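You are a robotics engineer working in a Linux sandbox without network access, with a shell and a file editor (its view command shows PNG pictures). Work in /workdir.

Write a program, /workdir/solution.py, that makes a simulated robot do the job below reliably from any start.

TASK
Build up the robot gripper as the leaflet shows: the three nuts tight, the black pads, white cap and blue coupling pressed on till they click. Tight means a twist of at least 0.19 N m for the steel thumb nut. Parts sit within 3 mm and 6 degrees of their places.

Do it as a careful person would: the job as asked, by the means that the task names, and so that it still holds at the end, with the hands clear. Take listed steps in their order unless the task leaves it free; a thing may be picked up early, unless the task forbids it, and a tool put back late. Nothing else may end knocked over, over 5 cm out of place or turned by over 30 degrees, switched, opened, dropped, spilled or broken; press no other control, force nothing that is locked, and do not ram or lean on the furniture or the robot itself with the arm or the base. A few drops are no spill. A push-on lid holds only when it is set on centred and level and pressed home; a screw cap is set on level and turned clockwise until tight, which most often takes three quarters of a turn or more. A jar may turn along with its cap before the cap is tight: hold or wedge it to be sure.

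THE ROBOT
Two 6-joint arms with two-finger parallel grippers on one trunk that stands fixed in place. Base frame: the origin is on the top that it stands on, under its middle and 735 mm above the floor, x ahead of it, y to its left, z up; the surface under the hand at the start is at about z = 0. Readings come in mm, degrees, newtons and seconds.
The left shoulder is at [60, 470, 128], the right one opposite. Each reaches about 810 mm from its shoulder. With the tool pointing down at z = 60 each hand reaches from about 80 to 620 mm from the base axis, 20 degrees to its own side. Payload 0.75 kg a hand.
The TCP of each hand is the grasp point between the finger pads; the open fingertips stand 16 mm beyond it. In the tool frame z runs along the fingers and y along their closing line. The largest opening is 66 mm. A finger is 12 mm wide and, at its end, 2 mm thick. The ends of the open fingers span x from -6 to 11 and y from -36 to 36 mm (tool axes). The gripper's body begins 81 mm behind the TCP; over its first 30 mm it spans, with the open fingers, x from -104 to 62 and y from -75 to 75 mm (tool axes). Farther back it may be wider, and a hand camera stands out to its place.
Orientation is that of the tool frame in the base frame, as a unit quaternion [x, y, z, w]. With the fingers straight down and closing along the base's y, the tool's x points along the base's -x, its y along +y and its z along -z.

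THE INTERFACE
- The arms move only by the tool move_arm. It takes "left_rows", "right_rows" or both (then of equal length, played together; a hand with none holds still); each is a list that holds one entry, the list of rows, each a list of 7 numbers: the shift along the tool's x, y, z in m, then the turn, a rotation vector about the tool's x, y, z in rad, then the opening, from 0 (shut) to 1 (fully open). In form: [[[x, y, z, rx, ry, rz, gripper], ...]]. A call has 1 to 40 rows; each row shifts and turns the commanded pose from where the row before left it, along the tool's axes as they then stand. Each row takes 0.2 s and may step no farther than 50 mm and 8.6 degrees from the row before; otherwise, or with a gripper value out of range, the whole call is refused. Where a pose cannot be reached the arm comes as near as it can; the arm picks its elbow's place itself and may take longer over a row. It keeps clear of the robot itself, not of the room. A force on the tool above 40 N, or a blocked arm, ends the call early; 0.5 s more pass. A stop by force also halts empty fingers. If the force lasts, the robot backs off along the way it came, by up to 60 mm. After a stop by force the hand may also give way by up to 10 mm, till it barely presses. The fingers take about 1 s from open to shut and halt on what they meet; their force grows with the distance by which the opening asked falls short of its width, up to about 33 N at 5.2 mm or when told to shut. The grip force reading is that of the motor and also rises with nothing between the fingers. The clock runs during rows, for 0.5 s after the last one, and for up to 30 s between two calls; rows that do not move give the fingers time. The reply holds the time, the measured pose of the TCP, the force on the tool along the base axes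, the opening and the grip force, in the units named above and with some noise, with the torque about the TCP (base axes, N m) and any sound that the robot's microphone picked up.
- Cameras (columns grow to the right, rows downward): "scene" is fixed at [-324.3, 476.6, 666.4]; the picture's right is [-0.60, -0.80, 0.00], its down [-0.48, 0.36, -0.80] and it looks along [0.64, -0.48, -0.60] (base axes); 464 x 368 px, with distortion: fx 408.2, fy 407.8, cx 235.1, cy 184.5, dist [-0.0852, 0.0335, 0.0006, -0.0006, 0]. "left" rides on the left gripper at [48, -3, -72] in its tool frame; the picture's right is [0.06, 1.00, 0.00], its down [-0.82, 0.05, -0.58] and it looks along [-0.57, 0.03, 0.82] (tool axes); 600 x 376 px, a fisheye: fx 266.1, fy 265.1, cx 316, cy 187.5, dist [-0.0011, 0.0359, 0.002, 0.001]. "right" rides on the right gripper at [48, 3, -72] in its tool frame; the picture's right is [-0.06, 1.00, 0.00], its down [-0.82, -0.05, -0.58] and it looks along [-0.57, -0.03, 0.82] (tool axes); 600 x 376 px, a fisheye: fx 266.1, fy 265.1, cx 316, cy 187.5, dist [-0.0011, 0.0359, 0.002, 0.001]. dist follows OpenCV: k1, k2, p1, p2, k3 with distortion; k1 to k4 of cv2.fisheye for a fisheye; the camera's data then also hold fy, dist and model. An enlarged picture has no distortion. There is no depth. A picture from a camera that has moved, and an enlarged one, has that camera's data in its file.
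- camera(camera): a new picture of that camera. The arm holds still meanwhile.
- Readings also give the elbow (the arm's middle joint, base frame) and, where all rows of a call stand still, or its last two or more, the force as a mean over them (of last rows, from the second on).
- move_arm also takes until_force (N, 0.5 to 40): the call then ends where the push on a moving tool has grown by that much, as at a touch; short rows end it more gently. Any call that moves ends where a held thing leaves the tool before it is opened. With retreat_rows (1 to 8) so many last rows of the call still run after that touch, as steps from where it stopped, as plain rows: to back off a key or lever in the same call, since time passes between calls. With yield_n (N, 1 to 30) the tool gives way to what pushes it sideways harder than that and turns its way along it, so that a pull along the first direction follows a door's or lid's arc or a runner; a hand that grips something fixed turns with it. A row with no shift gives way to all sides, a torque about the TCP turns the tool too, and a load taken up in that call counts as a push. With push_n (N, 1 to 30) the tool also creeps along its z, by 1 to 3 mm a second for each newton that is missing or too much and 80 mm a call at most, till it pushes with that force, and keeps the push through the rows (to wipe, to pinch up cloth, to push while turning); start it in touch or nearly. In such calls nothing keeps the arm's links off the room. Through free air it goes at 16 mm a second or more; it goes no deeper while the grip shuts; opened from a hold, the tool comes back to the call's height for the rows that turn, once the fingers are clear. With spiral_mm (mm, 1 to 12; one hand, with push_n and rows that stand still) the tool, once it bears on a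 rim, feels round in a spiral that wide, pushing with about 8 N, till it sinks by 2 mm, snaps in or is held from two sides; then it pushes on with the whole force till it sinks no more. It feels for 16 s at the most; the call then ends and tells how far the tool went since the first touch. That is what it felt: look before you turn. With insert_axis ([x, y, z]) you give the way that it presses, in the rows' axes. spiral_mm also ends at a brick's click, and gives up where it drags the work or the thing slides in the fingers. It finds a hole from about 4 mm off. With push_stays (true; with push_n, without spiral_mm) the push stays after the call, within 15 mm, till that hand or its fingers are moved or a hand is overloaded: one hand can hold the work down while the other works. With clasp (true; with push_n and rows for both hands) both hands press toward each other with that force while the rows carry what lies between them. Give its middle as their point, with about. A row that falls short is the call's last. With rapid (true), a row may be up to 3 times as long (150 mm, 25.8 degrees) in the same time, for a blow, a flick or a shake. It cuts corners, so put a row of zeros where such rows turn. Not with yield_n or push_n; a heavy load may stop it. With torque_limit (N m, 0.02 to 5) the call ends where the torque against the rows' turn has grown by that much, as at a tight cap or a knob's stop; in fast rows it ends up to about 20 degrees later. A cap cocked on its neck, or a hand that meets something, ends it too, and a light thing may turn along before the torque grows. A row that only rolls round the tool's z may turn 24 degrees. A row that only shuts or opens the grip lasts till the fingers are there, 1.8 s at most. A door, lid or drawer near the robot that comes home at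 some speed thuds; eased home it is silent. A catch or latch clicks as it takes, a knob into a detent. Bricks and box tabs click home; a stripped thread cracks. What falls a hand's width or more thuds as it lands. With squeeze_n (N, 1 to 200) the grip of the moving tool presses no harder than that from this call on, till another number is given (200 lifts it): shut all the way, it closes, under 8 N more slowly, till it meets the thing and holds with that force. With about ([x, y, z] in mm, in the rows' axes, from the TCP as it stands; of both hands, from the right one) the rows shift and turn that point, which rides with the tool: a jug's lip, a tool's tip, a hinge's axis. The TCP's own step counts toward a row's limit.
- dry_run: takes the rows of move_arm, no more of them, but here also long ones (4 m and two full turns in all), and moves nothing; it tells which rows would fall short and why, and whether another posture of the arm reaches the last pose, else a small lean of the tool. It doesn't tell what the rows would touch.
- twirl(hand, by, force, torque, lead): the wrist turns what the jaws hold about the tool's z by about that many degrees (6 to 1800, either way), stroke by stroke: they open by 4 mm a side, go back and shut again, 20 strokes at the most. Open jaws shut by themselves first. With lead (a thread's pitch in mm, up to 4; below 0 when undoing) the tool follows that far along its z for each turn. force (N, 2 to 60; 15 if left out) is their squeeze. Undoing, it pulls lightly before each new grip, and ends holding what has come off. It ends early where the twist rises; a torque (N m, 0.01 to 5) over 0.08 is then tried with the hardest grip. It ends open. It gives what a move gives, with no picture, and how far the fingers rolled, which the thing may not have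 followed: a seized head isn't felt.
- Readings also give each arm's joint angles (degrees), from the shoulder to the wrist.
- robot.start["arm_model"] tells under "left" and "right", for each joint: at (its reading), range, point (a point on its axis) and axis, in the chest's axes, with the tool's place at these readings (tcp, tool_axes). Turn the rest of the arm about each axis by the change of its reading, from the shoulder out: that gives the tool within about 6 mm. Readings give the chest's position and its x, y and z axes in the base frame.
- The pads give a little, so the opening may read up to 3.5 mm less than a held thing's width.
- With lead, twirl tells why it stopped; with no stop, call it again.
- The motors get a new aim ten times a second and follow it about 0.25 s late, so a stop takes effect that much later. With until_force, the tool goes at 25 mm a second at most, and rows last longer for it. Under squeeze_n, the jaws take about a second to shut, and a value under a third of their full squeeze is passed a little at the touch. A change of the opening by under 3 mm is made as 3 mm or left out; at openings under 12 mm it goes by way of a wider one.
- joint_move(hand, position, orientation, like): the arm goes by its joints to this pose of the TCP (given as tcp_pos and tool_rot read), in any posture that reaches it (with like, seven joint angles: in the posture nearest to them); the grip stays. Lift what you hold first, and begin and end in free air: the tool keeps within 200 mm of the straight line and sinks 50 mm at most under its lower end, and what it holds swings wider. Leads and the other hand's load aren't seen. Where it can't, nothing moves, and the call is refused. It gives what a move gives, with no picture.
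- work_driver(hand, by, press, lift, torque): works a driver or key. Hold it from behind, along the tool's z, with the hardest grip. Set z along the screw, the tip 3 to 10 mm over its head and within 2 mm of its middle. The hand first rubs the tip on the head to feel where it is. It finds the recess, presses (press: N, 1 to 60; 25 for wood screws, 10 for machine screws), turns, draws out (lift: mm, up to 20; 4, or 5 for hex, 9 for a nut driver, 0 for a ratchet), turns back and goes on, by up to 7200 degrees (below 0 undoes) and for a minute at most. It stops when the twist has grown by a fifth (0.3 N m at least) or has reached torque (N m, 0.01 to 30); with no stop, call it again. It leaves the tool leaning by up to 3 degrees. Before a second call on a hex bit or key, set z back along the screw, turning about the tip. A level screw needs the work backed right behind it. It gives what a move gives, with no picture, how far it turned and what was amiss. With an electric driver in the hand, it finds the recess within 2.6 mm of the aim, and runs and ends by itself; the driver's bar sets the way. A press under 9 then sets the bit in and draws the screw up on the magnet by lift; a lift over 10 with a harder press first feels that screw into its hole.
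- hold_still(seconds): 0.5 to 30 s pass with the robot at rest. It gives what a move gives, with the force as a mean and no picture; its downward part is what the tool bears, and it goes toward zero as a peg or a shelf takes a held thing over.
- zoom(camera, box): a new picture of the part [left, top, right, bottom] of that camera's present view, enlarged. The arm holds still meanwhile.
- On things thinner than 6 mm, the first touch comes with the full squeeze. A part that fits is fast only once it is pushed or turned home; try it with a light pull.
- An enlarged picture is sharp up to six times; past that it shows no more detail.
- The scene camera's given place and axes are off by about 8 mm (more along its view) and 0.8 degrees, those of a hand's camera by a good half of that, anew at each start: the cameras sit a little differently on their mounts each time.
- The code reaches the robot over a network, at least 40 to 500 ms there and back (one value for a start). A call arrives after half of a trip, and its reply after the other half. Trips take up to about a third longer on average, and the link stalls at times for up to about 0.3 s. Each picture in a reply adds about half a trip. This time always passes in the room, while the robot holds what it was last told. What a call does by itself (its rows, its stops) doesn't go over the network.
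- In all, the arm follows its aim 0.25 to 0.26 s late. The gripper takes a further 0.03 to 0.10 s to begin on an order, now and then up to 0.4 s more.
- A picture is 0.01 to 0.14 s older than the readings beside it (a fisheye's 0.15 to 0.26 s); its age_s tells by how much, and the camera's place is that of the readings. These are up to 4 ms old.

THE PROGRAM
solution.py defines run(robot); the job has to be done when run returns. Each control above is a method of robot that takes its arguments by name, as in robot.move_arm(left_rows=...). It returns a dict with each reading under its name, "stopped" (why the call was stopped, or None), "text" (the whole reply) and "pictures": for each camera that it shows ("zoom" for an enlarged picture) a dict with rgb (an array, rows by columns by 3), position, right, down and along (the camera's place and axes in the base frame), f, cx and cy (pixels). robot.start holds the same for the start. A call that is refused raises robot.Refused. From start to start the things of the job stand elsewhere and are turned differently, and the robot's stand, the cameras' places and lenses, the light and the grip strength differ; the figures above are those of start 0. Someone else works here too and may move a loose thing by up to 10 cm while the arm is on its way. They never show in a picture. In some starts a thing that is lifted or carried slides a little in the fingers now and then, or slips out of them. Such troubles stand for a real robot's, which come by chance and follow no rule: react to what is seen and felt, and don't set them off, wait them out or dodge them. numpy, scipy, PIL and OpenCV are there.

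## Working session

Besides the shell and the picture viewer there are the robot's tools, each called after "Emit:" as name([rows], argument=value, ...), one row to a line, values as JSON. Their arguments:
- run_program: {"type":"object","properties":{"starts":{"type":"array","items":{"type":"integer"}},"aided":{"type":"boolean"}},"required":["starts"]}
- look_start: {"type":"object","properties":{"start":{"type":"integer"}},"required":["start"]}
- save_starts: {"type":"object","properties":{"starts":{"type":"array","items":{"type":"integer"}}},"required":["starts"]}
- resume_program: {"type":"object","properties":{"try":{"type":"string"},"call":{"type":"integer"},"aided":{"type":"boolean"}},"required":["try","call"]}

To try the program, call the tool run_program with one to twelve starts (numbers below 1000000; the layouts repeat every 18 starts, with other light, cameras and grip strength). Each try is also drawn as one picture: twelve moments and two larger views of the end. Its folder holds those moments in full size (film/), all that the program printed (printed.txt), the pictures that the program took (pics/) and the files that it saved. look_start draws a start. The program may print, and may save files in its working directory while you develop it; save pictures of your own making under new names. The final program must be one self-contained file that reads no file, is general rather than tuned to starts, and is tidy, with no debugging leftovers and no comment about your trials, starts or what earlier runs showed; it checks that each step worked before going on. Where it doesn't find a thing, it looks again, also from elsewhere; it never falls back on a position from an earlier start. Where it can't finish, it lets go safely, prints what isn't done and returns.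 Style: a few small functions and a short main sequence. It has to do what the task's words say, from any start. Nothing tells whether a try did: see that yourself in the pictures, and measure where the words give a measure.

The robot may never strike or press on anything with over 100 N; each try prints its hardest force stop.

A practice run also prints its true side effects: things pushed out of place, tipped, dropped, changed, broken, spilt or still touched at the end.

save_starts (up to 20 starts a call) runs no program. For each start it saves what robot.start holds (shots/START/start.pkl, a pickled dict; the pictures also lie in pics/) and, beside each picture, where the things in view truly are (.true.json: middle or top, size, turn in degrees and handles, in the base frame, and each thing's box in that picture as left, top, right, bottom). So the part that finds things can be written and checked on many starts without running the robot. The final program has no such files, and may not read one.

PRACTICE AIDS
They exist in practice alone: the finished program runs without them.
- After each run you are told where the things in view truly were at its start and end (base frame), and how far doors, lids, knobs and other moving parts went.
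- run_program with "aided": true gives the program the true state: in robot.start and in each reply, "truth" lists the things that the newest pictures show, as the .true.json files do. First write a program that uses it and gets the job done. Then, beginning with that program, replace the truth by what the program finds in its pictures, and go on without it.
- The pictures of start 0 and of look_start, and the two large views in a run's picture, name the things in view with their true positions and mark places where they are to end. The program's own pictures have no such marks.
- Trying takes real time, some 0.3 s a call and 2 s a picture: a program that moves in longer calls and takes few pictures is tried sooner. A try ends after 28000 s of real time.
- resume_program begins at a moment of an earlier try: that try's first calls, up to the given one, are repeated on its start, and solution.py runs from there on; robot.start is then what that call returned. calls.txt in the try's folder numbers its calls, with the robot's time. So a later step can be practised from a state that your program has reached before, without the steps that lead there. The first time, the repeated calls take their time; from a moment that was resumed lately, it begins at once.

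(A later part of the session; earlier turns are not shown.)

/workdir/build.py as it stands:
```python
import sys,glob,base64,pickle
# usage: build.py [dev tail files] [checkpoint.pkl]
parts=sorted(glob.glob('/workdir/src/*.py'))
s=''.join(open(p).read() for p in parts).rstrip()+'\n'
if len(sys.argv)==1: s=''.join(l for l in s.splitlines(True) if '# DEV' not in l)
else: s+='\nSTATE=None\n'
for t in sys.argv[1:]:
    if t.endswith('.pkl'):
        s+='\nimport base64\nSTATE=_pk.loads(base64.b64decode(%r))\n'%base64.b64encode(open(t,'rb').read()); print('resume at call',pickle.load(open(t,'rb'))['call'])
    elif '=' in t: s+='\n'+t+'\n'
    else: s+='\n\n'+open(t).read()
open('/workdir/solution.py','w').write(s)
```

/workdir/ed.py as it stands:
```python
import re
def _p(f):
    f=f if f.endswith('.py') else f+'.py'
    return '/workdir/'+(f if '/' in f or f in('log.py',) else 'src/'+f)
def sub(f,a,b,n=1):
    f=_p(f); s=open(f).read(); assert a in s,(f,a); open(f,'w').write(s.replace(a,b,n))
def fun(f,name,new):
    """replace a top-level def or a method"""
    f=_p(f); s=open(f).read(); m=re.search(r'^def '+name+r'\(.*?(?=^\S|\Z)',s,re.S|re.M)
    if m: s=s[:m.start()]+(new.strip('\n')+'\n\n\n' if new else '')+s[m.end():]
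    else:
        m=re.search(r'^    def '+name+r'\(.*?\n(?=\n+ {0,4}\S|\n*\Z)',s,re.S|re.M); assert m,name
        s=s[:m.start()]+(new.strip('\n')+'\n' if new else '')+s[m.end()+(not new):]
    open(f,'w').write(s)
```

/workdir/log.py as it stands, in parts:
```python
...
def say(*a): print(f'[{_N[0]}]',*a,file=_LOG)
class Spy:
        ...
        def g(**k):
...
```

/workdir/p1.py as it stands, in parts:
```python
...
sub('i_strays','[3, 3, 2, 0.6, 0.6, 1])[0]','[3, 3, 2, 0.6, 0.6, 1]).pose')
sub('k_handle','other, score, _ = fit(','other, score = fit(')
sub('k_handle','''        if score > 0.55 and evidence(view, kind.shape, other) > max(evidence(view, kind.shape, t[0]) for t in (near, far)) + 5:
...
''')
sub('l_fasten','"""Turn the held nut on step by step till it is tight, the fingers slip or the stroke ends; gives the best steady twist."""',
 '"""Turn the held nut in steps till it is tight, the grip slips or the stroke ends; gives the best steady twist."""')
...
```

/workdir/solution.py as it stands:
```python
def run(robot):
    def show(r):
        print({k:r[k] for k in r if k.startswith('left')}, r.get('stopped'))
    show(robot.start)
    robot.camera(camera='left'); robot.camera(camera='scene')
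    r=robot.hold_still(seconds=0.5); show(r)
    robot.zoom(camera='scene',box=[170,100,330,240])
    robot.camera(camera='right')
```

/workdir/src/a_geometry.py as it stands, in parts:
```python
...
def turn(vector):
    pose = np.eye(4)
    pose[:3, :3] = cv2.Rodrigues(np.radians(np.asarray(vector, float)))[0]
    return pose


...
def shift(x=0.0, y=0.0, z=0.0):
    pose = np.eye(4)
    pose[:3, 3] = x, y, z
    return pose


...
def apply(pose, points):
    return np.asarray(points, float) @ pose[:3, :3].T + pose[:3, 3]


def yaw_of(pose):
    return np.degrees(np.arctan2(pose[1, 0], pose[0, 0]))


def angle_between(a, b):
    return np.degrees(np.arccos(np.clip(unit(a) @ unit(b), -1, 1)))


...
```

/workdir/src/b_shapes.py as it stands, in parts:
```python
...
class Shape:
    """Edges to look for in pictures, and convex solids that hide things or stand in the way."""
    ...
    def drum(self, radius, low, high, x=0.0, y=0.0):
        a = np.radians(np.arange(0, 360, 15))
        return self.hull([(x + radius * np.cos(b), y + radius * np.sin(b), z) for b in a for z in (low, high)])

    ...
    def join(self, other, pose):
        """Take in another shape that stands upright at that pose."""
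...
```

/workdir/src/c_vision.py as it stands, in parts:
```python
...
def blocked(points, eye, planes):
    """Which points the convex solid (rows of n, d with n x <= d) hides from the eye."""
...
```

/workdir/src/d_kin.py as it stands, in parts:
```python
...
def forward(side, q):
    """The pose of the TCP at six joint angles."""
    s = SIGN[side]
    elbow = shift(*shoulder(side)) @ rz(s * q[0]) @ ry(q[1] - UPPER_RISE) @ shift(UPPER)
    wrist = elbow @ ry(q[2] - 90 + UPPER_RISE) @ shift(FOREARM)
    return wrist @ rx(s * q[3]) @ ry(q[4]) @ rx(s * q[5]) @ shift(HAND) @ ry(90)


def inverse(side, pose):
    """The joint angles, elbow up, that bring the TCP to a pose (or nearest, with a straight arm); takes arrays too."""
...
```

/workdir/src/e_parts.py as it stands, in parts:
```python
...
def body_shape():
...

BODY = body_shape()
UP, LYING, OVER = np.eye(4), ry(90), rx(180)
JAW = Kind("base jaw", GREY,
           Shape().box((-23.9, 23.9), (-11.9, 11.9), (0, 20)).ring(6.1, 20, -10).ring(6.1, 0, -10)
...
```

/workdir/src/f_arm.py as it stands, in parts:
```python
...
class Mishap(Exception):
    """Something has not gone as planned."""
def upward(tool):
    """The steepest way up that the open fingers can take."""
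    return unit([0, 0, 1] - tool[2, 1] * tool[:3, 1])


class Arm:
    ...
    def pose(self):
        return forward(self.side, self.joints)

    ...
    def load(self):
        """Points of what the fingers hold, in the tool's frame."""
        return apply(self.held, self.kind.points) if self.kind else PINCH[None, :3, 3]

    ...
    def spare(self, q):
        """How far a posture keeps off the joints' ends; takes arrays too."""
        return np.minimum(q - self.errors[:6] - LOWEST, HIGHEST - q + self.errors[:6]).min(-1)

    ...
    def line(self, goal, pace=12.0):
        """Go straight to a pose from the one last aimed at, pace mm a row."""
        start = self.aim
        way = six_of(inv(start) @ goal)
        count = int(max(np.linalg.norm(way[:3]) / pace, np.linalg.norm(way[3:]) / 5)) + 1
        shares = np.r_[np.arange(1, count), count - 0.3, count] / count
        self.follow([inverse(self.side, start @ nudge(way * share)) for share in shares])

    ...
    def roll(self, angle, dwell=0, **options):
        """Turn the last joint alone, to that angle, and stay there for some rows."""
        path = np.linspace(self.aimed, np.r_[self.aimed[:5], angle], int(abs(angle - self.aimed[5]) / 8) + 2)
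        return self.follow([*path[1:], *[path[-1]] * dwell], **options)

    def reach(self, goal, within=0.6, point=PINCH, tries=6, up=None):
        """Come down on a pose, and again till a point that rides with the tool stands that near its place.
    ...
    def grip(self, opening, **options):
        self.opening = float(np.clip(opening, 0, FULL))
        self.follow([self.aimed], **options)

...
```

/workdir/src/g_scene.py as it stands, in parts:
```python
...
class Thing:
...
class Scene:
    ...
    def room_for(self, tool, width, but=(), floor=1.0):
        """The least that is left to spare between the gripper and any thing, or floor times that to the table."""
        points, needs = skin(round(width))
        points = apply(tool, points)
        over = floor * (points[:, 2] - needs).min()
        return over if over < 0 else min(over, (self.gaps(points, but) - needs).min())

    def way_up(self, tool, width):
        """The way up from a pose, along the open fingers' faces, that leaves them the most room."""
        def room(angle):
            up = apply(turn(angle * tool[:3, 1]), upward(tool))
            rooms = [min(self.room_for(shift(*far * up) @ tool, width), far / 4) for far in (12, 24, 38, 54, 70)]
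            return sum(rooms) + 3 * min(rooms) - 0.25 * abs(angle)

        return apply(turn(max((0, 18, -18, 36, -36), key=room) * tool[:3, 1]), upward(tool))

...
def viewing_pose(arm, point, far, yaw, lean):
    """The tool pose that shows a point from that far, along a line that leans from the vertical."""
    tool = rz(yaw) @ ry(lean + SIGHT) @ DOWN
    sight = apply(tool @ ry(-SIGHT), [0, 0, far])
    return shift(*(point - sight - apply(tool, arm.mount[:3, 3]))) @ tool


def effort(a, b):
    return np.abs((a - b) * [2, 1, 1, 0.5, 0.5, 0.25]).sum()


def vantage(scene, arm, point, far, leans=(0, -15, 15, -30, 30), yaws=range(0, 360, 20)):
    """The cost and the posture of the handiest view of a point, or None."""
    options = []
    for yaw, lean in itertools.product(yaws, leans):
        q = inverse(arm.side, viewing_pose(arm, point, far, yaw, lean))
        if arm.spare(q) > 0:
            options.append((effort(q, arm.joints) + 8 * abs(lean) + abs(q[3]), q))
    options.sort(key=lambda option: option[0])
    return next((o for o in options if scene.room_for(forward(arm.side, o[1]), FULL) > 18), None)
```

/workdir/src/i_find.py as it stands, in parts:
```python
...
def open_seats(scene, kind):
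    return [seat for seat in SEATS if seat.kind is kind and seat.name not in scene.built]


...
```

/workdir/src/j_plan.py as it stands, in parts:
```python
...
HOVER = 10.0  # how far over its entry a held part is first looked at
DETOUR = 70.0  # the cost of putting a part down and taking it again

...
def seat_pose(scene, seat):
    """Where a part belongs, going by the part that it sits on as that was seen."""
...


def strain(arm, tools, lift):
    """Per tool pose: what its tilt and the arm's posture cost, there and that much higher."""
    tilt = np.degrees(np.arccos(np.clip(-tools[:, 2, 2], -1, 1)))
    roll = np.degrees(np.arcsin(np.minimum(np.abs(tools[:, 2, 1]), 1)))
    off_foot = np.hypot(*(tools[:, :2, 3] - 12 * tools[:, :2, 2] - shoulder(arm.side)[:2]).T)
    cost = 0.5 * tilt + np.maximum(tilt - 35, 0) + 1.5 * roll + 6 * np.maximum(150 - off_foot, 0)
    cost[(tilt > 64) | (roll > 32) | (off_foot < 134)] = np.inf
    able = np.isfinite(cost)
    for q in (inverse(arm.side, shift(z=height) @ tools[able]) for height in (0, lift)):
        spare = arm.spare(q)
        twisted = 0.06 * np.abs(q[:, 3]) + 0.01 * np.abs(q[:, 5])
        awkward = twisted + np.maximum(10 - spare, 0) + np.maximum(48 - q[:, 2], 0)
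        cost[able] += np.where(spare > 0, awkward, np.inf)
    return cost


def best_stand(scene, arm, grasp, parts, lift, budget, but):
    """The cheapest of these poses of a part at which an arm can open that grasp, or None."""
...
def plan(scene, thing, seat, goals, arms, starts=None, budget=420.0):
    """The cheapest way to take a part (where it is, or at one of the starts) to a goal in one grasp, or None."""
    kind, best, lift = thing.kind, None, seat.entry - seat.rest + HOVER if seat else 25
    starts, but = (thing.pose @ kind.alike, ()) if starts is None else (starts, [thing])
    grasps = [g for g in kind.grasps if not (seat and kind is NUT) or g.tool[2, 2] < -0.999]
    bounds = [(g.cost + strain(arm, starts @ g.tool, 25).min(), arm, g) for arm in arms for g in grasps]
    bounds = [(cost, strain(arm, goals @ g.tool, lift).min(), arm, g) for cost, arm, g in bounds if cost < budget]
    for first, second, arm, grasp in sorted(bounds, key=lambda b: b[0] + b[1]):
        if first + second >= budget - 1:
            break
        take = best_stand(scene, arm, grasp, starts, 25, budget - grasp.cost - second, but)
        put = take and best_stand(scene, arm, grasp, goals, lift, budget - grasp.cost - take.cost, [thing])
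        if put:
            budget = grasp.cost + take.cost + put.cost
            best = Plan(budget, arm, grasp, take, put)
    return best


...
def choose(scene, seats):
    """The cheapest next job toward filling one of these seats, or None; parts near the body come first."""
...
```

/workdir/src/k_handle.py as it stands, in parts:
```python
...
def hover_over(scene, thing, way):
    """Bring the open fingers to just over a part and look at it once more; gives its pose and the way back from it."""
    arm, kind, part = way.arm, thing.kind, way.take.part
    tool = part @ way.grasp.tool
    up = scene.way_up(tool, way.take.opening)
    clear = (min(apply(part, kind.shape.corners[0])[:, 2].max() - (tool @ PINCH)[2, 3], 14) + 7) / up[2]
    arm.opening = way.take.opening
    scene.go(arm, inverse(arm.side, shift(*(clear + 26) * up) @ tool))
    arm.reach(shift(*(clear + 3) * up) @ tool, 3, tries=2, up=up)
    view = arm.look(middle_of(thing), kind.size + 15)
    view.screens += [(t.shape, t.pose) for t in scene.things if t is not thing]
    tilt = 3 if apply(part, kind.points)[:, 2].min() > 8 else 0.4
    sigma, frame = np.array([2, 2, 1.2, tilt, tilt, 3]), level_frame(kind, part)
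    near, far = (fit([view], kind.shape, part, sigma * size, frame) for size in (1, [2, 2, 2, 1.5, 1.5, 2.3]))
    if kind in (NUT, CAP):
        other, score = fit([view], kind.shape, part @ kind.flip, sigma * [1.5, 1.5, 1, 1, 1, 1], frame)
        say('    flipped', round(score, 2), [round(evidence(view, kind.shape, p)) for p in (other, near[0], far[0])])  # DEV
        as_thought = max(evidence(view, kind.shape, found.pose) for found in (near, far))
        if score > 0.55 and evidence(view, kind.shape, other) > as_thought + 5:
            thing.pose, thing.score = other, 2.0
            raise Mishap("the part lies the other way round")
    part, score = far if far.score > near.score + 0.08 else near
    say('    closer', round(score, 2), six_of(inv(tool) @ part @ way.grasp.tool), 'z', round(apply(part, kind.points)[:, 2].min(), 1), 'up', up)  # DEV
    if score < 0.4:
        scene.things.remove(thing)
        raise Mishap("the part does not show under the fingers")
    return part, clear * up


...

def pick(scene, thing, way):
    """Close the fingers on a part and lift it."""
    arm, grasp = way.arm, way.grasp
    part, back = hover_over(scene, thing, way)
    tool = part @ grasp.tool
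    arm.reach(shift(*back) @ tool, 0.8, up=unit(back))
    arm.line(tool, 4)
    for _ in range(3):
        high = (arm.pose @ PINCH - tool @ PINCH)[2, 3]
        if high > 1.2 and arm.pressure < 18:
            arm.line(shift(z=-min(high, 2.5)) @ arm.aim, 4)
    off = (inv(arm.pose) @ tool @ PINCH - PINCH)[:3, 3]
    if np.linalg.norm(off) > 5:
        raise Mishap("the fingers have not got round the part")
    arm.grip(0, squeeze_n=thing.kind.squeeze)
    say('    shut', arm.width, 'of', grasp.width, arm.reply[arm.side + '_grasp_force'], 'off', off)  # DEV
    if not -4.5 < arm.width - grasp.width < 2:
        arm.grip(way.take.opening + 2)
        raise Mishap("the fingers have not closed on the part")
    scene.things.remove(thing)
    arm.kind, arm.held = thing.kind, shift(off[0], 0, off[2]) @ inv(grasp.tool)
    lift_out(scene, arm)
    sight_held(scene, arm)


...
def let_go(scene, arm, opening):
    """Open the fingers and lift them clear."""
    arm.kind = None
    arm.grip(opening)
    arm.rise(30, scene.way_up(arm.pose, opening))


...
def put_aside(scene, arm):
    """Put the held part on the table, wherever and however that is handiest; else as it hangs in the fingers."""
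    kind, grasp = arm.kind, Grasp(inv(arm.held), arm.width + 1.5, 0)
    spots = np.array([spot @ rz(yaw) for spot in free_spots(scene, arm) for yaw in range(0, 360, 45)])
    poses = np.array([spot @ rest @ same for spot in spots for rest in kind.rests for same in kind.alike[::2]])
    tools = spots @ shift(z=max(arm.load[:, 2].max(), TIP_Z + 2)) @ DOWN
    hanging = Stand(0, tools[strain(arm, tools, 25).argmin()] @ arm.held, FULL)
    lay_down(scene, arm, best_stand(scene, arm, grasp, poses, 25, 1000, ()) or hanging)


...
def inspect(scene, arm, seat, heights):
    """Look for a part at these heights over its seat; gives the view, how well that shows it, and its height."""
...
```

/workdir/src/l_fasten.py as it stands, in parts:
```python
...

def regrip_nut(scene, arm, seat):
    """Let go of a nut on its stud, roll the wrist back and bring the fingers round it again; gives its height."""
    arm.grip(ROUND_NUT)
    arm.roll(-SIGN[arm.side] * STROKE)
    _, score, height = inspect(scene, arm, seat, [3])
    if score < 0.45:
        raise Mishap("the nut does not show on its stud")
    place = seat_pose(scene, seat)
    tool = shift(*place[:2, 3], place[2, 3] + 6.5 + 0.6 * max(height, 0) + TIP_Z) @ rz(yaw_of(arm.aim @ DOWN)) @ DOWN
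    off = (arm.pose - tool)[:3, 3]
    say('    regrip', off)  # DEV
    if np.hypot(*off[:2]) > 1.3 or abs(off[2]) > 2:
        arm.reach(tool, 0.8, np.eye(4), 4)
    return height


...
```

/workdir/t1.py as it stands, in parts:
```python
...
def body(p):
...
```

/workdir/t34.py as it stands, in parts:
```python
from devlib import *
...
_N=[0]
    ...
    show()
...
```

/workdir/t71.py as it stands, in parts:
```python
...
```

```bash
cd /workdir && cat > p3.py <<'EOF'
from ed import *
sub('g_scene','return over if over < 0 else min(over,','return over if over < -10 else min(over,')
fun('g_scene','way_up','''    def way_up(self, arm, tool, width):
        """The way up from a pose, along the open fingers' faces, that leaves them the most room and is within reach."""
        def room(angle):
            up = apply(turn(angle * tool[:3, 1]), upward(tool))
            rooms = [min(self.room_for(shift(*far * up) @ tool, width), far / 4) for far in (12, 24, 38, 54, 70)]
            stretch = max(8 - arm.spare(inverse(arm.side, shift(*50 * up) @ tool)), 0)
            return sum(rooms) + 3 * min(rooms) - 0.25 * abs(angle) - stretch

        return apply(turn(max((0, 18, -18, 36, -36), key=room) * tool[:3, 1]), upward(tool))
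''')
sub('k_handle','scene.way_up(tool, way.take.opening)','scene.way_up(arm, tool, way.take.opening)')
sub('k_handle','scene.way_up(arm.pose, opening)','scene.way_up(arm, arm.pose, opening)')
sub('j_plan','awkward = twisted + np.maximum(10 - spare, 0) + np.maximum(48 - q[:, 2], 0)',
 'awkward = twisted + np.maximum(10 - spare, 0) + 2.5 * np.maximum(48 - q[:, 2], 0)')
sub('j_plan','''DETOUR = 70.0''','''LIFT = 45.0  # how far the hand has to be able to rise from a part on the table
DETOUR = 70.0''')
sub('j_plan','+ HOVER if seat else 25','+ HOVER if seat else LIFT')
sub('j_plan','strain(arm, starts @ g.tool, 25)','strain(arm, starts @ g.tool, LIFT)')
sub('j_plan','best_stand(scene, arm, grasp, starts, 25,','best_stand(scene, arm, grasp, starts, LIFT,')
sub('k_handle','strain(arm, tools, 25).argmin()','strain(arm, tools, LIFT).argmin()')
sub('k_handle','best_stand(scene, arm, grasp, poses, 25, 1000','best_stand(scene, arm, grasp, poses, LIFT, 1000')
sub('l_fasten','strain(arm, tools, 25)','strain(arm, tools, LIFT)')
sub('m_main','''        pick(scene, thing, way)
''','''        scene.setbacks.append(way.take.part @ way.grasp.tool)  # it stays among them if the grasp fails
        pick(scene, thing, way)
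        scene.setbacks.pop()
''')
fun('l_fasten','regrip_nut','''def regrip_nut(scene, arm, seat):
    """Let go of a nut on its stud, roll the wrist back over it and bring the fingers round it again; gives its height."""
    arm.grip(ROUND_NUT)
    arm.line(shift(z=12) @ arm.aim, 6)
    arm.roll(-SIGN[arm.side] * STROKE)
    _, score, height = inspect(scene, arm, seat, [3])
    if score < 0.45:
        raise Mishap("the nut does not show on its stud")
    place = seat_pose(scene, seat)
    tool = shift(*place[:2, 3], place[2, 3] + 6.5 + 0.6 * max(height, 0) + TIP_Z) @ rz(yaw_of(arm.aim @ DOWN)) @ DOWN
    say('    regrip', (arm.pose - tool)[:3, 3])  # DEV
    arm.reach(tool, 0.8, np.eye(4), 4)
    return height
''')
sub('l_fasten','"""Let go of a nut on its stud, roll the wrist back over it and bring the fingers round it again; gives its height."""',
 '"""Let go of a nut on its stud, roll the wrist back above it and come down round it again; gives its height."""')
fun('g_scene','vantage','''def vantage(scene, arm, point, far, leans=(0, -15, 15, -30, 30), yaws=range(0, 360, 20)):
    """The cost and the posture of the handiest view of a point, or None."""
    options = []
    for yaw, lean in itertools.product(yaws, leans):
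        tool = viewing_pose(arm, point, far, yaw, lean)
        q = inverse(arm.side, tool)
        if arm.spare(q) > 0:
            hidden = scene.body_hides(point, (tool @ arm.mount)[:3, 3])
            options.append((effort(q, arm.joints) + 8 * abs(lean) + abs(q[3]) + 400 * hidden, q))
    options.sort(key=lambda option: option[0])
    return next((o for o in options if scene.room_for(forward(arm.side, o[1]), FULL) > 18), None)
''')
sub('g_scene','''    def way_up(self''','''    def body_hides(self, point, eye):
        """Whether the body stands between an eye and a point beside it."""
        if not self.body or point[2] > TOP / 2:
            return False
        point, eye = apply(inv(self.body.pose), [point, eye])
        return blocked(point[None], eye, BULK)[0]

    def way_up(self''')
sub('e_parts','''BODY = body_shape()
''','''BODY = body_shape()
BULK = Shape().drum(80, -TOP, 15).solids[0]  # about what it fills once it is built up
''')
EOF
python3 p3.py; grep -n "25" src/j_plan.py src/k_handle.py | cut -c1-150
```

```text
src/j_plan.py:122:        if best.cost > DETOUR + 25:
src/k_handle.py:7:    near = [t for t in scene.things if t.kind is job.thing.kind and np.linalg.norm(middle_of(t) - spot) < 25]
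src/k_handle.py:228:    for lean in (0, 25, -25, 38):
```

```bash
cd /workdir && export OMP_NUM_THREADS=1 OPENBLAS_NUM_THREADS=1; (python3 t71.py 040_start85 8 FINGER | head -8) & python3 t71.py 040_start87 11 NUT > v/o.txt; wait; head -6 v/o.txt; python3 - <<'EOF'
import pickle
d={**pickle.load(open('plans_old_0.pkl','rb')),**pickle.load(open('plans_old_1.pkl','rb'))}
print(len(d),[ (k,v) for k,v in d.items() if v['cost'] is None])
print(sum(min(v['q3'])<48 for v in d.values() if v['cost'] is not None), sorted(min(v['q3']) for v in d.values() if v['cost'] is not None)[:30])
EOF
```

```text
245.83248890869436 left None 20.4158034324646
26.242559307995286 [296.03  73.84  -1.5   -0.17   0.06  18.99] [ 321.46   82.65   16.36   24.56 -147.17    7.05] 30 room 3.499999999999989 [44.56 39.23 77.58 28.12 79.47 54.25]
grasp [  17.55    0.      8.57   -0.   -149.     -0.  ] 22
81.40454822296385 right None 1.2825770378112793
6.733801086073716 [357.73 -35.48   0.32   0.    -0.03 135.  ] [ 358.66  -36.42   20.44 -163.11   67.56   11.41] 38 room 4.5532370055983895 [ 52.44  40.26  69.25   8.47  69.63 -85.46]
grasp [ -2.7   0.    7.    0.  172.    0. ] 26
439 [(('040_start81', 11), {'kind': 'thumb nut', 'cost': None}), (('040_start83', 5), {'kind': 'brass dowel', 'cost': None})]
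34 [34, 38, 39, 39, 41, 41, 41, 42, 42, 42, 42, 43, 43, 43, 44, 44, 44, 44, 44, 44, 44, 44, 44, 45, 45, 45, 45, 46, 46, 46]Traceback (most recent call last):
  File "/workdir/t71.py", line 9, in <module>
    up=scene.way_up(tool,way.take.opening); print('up',up,upward(tool))
TypeError: Scene.way_up() missing 1 required positional argument: 'width'
Traceback (most recent call last):
  File "/workdir/t71.py", line 9, in <module>
    up=scene.way_up(tool,way.take.opening); print('up',up,upward(tool))
TypeError: Scene.way_up() missing 1 required positional argument: 'width'
```

```bash
cd /workdir && sed -i 's/scene.way_up(tool,/scene.way_up(job.arm,tool,/' t71.py && cat > t73.py <<'EOF'
from t34 import *
def takeable(scene,thing,budget=330):
    best=None
    starts=thing.pose@thing.kind.alike
    b=sorted([(g.cost+strain(a,starts@g.tool,LIFT).min(),i,j) for i,a in enumerate(scene.arms) for j,g in enumerate(thing.kind.grasps)])
    for c,i,j in b:
        if c>=budget: break
        g=thing.kind.grasps[j]; s=best_stand(scene,scene.arms[i],g,starts,LIFT,budget-g.cost,())
        if s: budget=best=g.cost+s.cost
        if best is not None and best<120: break
    return best
if __name__=='__main__':
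  rng=np.random.default_rng(1)
  for kind,n in list(zip(KINDS,(2,5,8,11,12,13,14,15,18)))[int(sys.argv[1])::2]:
    scene=load('040_start78',n); scene.things=[scene.body]; c=scene.body.pose[:2,3]
    for gap in (0,4,9):
        row=[]
        for th in range(0,360,30):
            yaw=rng.uniform(0,360); rest=rz(yaw)@kind.rests[0]; u=rz(th)[:2,0]
            pts=apply(rest,np.vstack([kind.points,kind.shape.points]))[:,:2]
            r=next(r for r in np.arange(80,140,0.5) if np.linalg.norm(pts+r*u,axis=1).min()>=80+gap)
            t=Thing(kind.shape,shift(*(c+r*u))@rest,kind,True); scene.things=[scene.body,t]
            x=takeable(scene,t); row.append('  - ' if x is None else '%3d '%x)
        print('%-14s %d'%(kind.name,gap),''.join(row),flush=True)
EOF
export OMP_NUM_THREADS=1 OPENBLAS_NUM_THREADS=1; time (python3 t73.py 0 > v/o0.txt & python3 t73.py 1 > v/o1.txt; wait); cat v/o0.txt v/o1.txt
```

```text
base jaw       0  12 107  28  84  20   6 114  69  56  32  33 113 
base jaw       4  44  31  33  58  35   0  31 119   3   0  36   1 
base jaw       9  14  39  27   0 119   1   1   0   0   0  27   1 
red finger     0  63   1  82  68  90  25  36 104  58  82  56  58 
red finger     4  36  81   1   4  38   5  71   2  60 108   1   1 
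red finger     9 106   1   1  17  16 103  76   0  80  79  70   1 
spring         0 110 116  27  39  51  85  26  29  31 105  38 102 
spring         4 108  29  20   7  19  26  26  22  27  12  24  11 
spring         9  60  20  20   7  68  32  25  29  52  22  15  26 
blue coupling  0  96  78  39  99  25  81  86  21  87  93 113  16 
blue coupling  4 113  48  11  99  21  28  38 109 102  39  28  74 
blue coupling  9  91  86  41   9  88  85  69  23  40  69 115  69 
black pad      0  67  70  56  88  99  56  11  99 109  29  76 108 
black pad      4 108  50   2  56   9  28 102  28  21  20  10   1 
black pad      9  52  45  11  18  93  81  15  11  27  77  12  33 
brass dowel    0 228 110 113 118 166 117 110 116  96 113 113 114 
brass dowel    4  71  70  16  72  66  18  89  16  39  14  18  21 
brass dowel    9  52   6 114   7  90   7   6   7  94   7   7 112 
thumb nut      0  76  34  12  96 118  96  29  29   8  31  31  14 
thumb nut      4  55  26   7   7  29   7   6  20  35   7  93   6 
thumb nut      9  37   6  27   7  91   6   2  84   4  13  17  31 
yellow star    0  36  21   2   0  24   2   2   7  19  17   2   1 
yellow star    4   7  18   2   2 103   0   0   2  19   0  13   2 
yellow star    9  64   0   0   2  24   2   2  33   2   0   1   1 
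white cap      0 137  12  12  24  18  28  16 100 106 109  12  93 
white cap      4 114  18  11  26  26  22  11  12  23  27  11  10 
white cap      9  76 115   7   7  95 111  70  48  99   7   7   6 
real	2m8.778s
user	3m40.966s
sys	0m0.118s
```

```bash
cd /workdir && cat > t74.py <<'EOF'
from t34 import *
d={**pickle.load(open('plans_old_0.pkl','rb')),**pickle.load(open('plans_old_1.pkl','rb'))}
ks=[k for k,v in sorted(d.items()) if v['cost'] is not None and (min(v['q3'])<46 or v['cost']>200)]
for run,n in ks[int(sys.argv[1])::2]:
    scene=load(run,n); kind=next(k for k in KINDS if open_seats(scene,k)); o=d[run,n]
    job=choose(scene,open_seats(scene,kind))
    if not job: print(run,n,o,'NONE'); continue
    w=plan(scene,job.thing,job.seat,job.goals,[job.arm],budget=700); a=job.arm
    tools=[w.take.part@w.grasp.tool,w.put.part@w.grasp.tool]
    print(run[-2:],n,kind.name[-6:],o['at'],'|',o['cost'],o['side'][0],bool(o['seat']),o['q3'],o['tilt'],'->',round(job.cost),a.side[0],bool(job.seat),[round(inverse(a.side,t)[2]) for t in tools],[round(angle_between(t[:3,2],[0,0,-1])) for t in tools],flush=True)
EOF
export OMP_NUM_THREADS=1 OPENBLAS_NUM_THREADS=1; time (python3 t74.py 0 > v/o0.txt & python3 t74.py 1 > v/o1.txt; wait); cat v/o0.txt v/o1.txt
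```

```text
66 1 se jaw [276.0, 285.0] | 50 l True [131, 42] [0, 0] -> 54 l True [134, 51] [8, 8]
67 7 finger [407.0, 22.0] | 29 l True [44, 51] [8, 8] -> 60 l True [44, 51] [8, 8]
68 1 se jaw [190.0, 234.0] | 48 l True [135, 43] [0, 0] -> 52 l True [140, 52] [8, 8]
71 8 finger [208.0, 129.0] | 36 l True [112, 39] [0, 0] -> 57 l True [108, 45] [0, 0]
72 7 finger [134.0, 196.0] | 19 l True [133, 45] [0, 0] -> 33 l True [133, 53] [8, 8]
73 8 finger [168.0, 297.0] | 70 l True [148, 38] [0, 0] -> 91 l True [150, 45] [0, 0]
77 1 se jaw [367.0, 74.0] | 49 l True [77, 42] [0, 0] -> 53 l True [119, 49] [8, 8]
79 1 se jaw [215.0, 284.0] | 44 l True [140, 45] [0, 0] -> 53 l True [142, 51] [8, 8]
79 5  dowel [368.0, 37.0] | 222 l True [69, 96] [38, 38] -> 222 l True [69, 96] [38, 38]
80 2 se jaw [335.0, 103.0] | 49 l True [88, 41] [0, 0] -> 52 l True [97, 50] [8, 8]
80 17 ck pad [217.0, -286.0] | 231 r False [149, 135] [14, 1] -> 228 r False [149, 135] [14, 1]
82 7 finger [236.0, 111.0] | 35 l True [107, 39] [0, 0] -> 69 l True [102, 46] [0, 0]
83 18 ck pad [260.0, -121.0] | 255 r True [98, 62] [33, 61] -> 261 r True [98, 62] [33, 61]
85 2 se jaw [436.0, 131.0] | 44 l True [75, 45] [0, 0] -> 50 l True [80, 52] [8, 8]
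86 7 finger [327.0, 117.0] | 22 l True [96, 44] [0, 0] -> 35 l True [99, 52] [8, 8]
88 1 se jaw [409.0, 230.0] | 44 l True [98, 44] [0, 0] -> 49 l True [91, 52] [8, 8]
67 2 se jaw [437.0, 131.0] | 45 l True [74, 45] [0, 0] -> 50 l True [79, 51] [8, 8]
67 8 finger [297.0, 74.0] | 238 l False [77, 80] [31, 31] -> 246 l False [77, 80] [31, 31]
70 1 se jaw [406.0, 230.0] | 43 l True [99, 44] [0, 0] -> 49 l True [92, 53] [8, 8]
72 1 se jaw [218.0, 97.0] | 44 l True [103, 44] [0, 0] -> 52 l True [100, 51] [8, 8]
73 1 se jaw [193.0, 93.0] | 48 l True [106, 43] [0, 0] -> 52 l True [110, 51] [8, 8]
76 1 se jaw [334.0, 225.0] | 47 l True [112, 42] [0, 0] -> 51 l True [119, 51] [8, 8]
78 1 se jaw [307.0, 173.0] | 46 l True [109, 44] [0, 0] -> 52 l True [110, 52] [8, 8]
79 2 se jaw [431.0, -28.0] | 49 r True [41, 88] [0, 0] -> 57 r True [51, 79] [8, 8]
79 8 finger [65.0, 167.0] | 29 l True [128, 41] [0, 0] -> 35 l True [128, 52] [8, 8]
80 7 finger [308.0, 312.0] | 25 l True [130, 44] [0, 0] -> 33 l True [120, 52] [8, 8]
80 18 ck pad [273.0, 75.0] | 240 l False [111, 111] [21, 15] -> 251 l False [109, 112] [15, 21]
83 2 se jaw [107.0, 220.0] | 50 l True [137, 44] [0, 0] -> 55 l True [131, 55] [8, 8]
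84 1 se jaw [276.0, 285.0] | 49 l True [131, 42] [0, 0] -> 52 l True [134, 51] [8, 8]
86 1 se jaw [186.0, 233.0] | 48 l True [135, 43] [0, 0] -> 53 l True [139, 50] [8, 8]
87 11 mb nut [358.0, -35.0] | 85 l True [34, 92] [0, 0] -> 81 r False [69, 75] [8, 8]
89 7 finger [208.0, 133.0] | 27 l True [113, 44] [0, 0] -> 39 l True [141, 58] [16, 16]
real	1m56.688s
user	3m22.970s
sys	0m0.180s
```

```bash
cd /workdir && python3 build.py log.py LIMIT=2100 && cp -r src src_bak11
```

```text
(no output)
```

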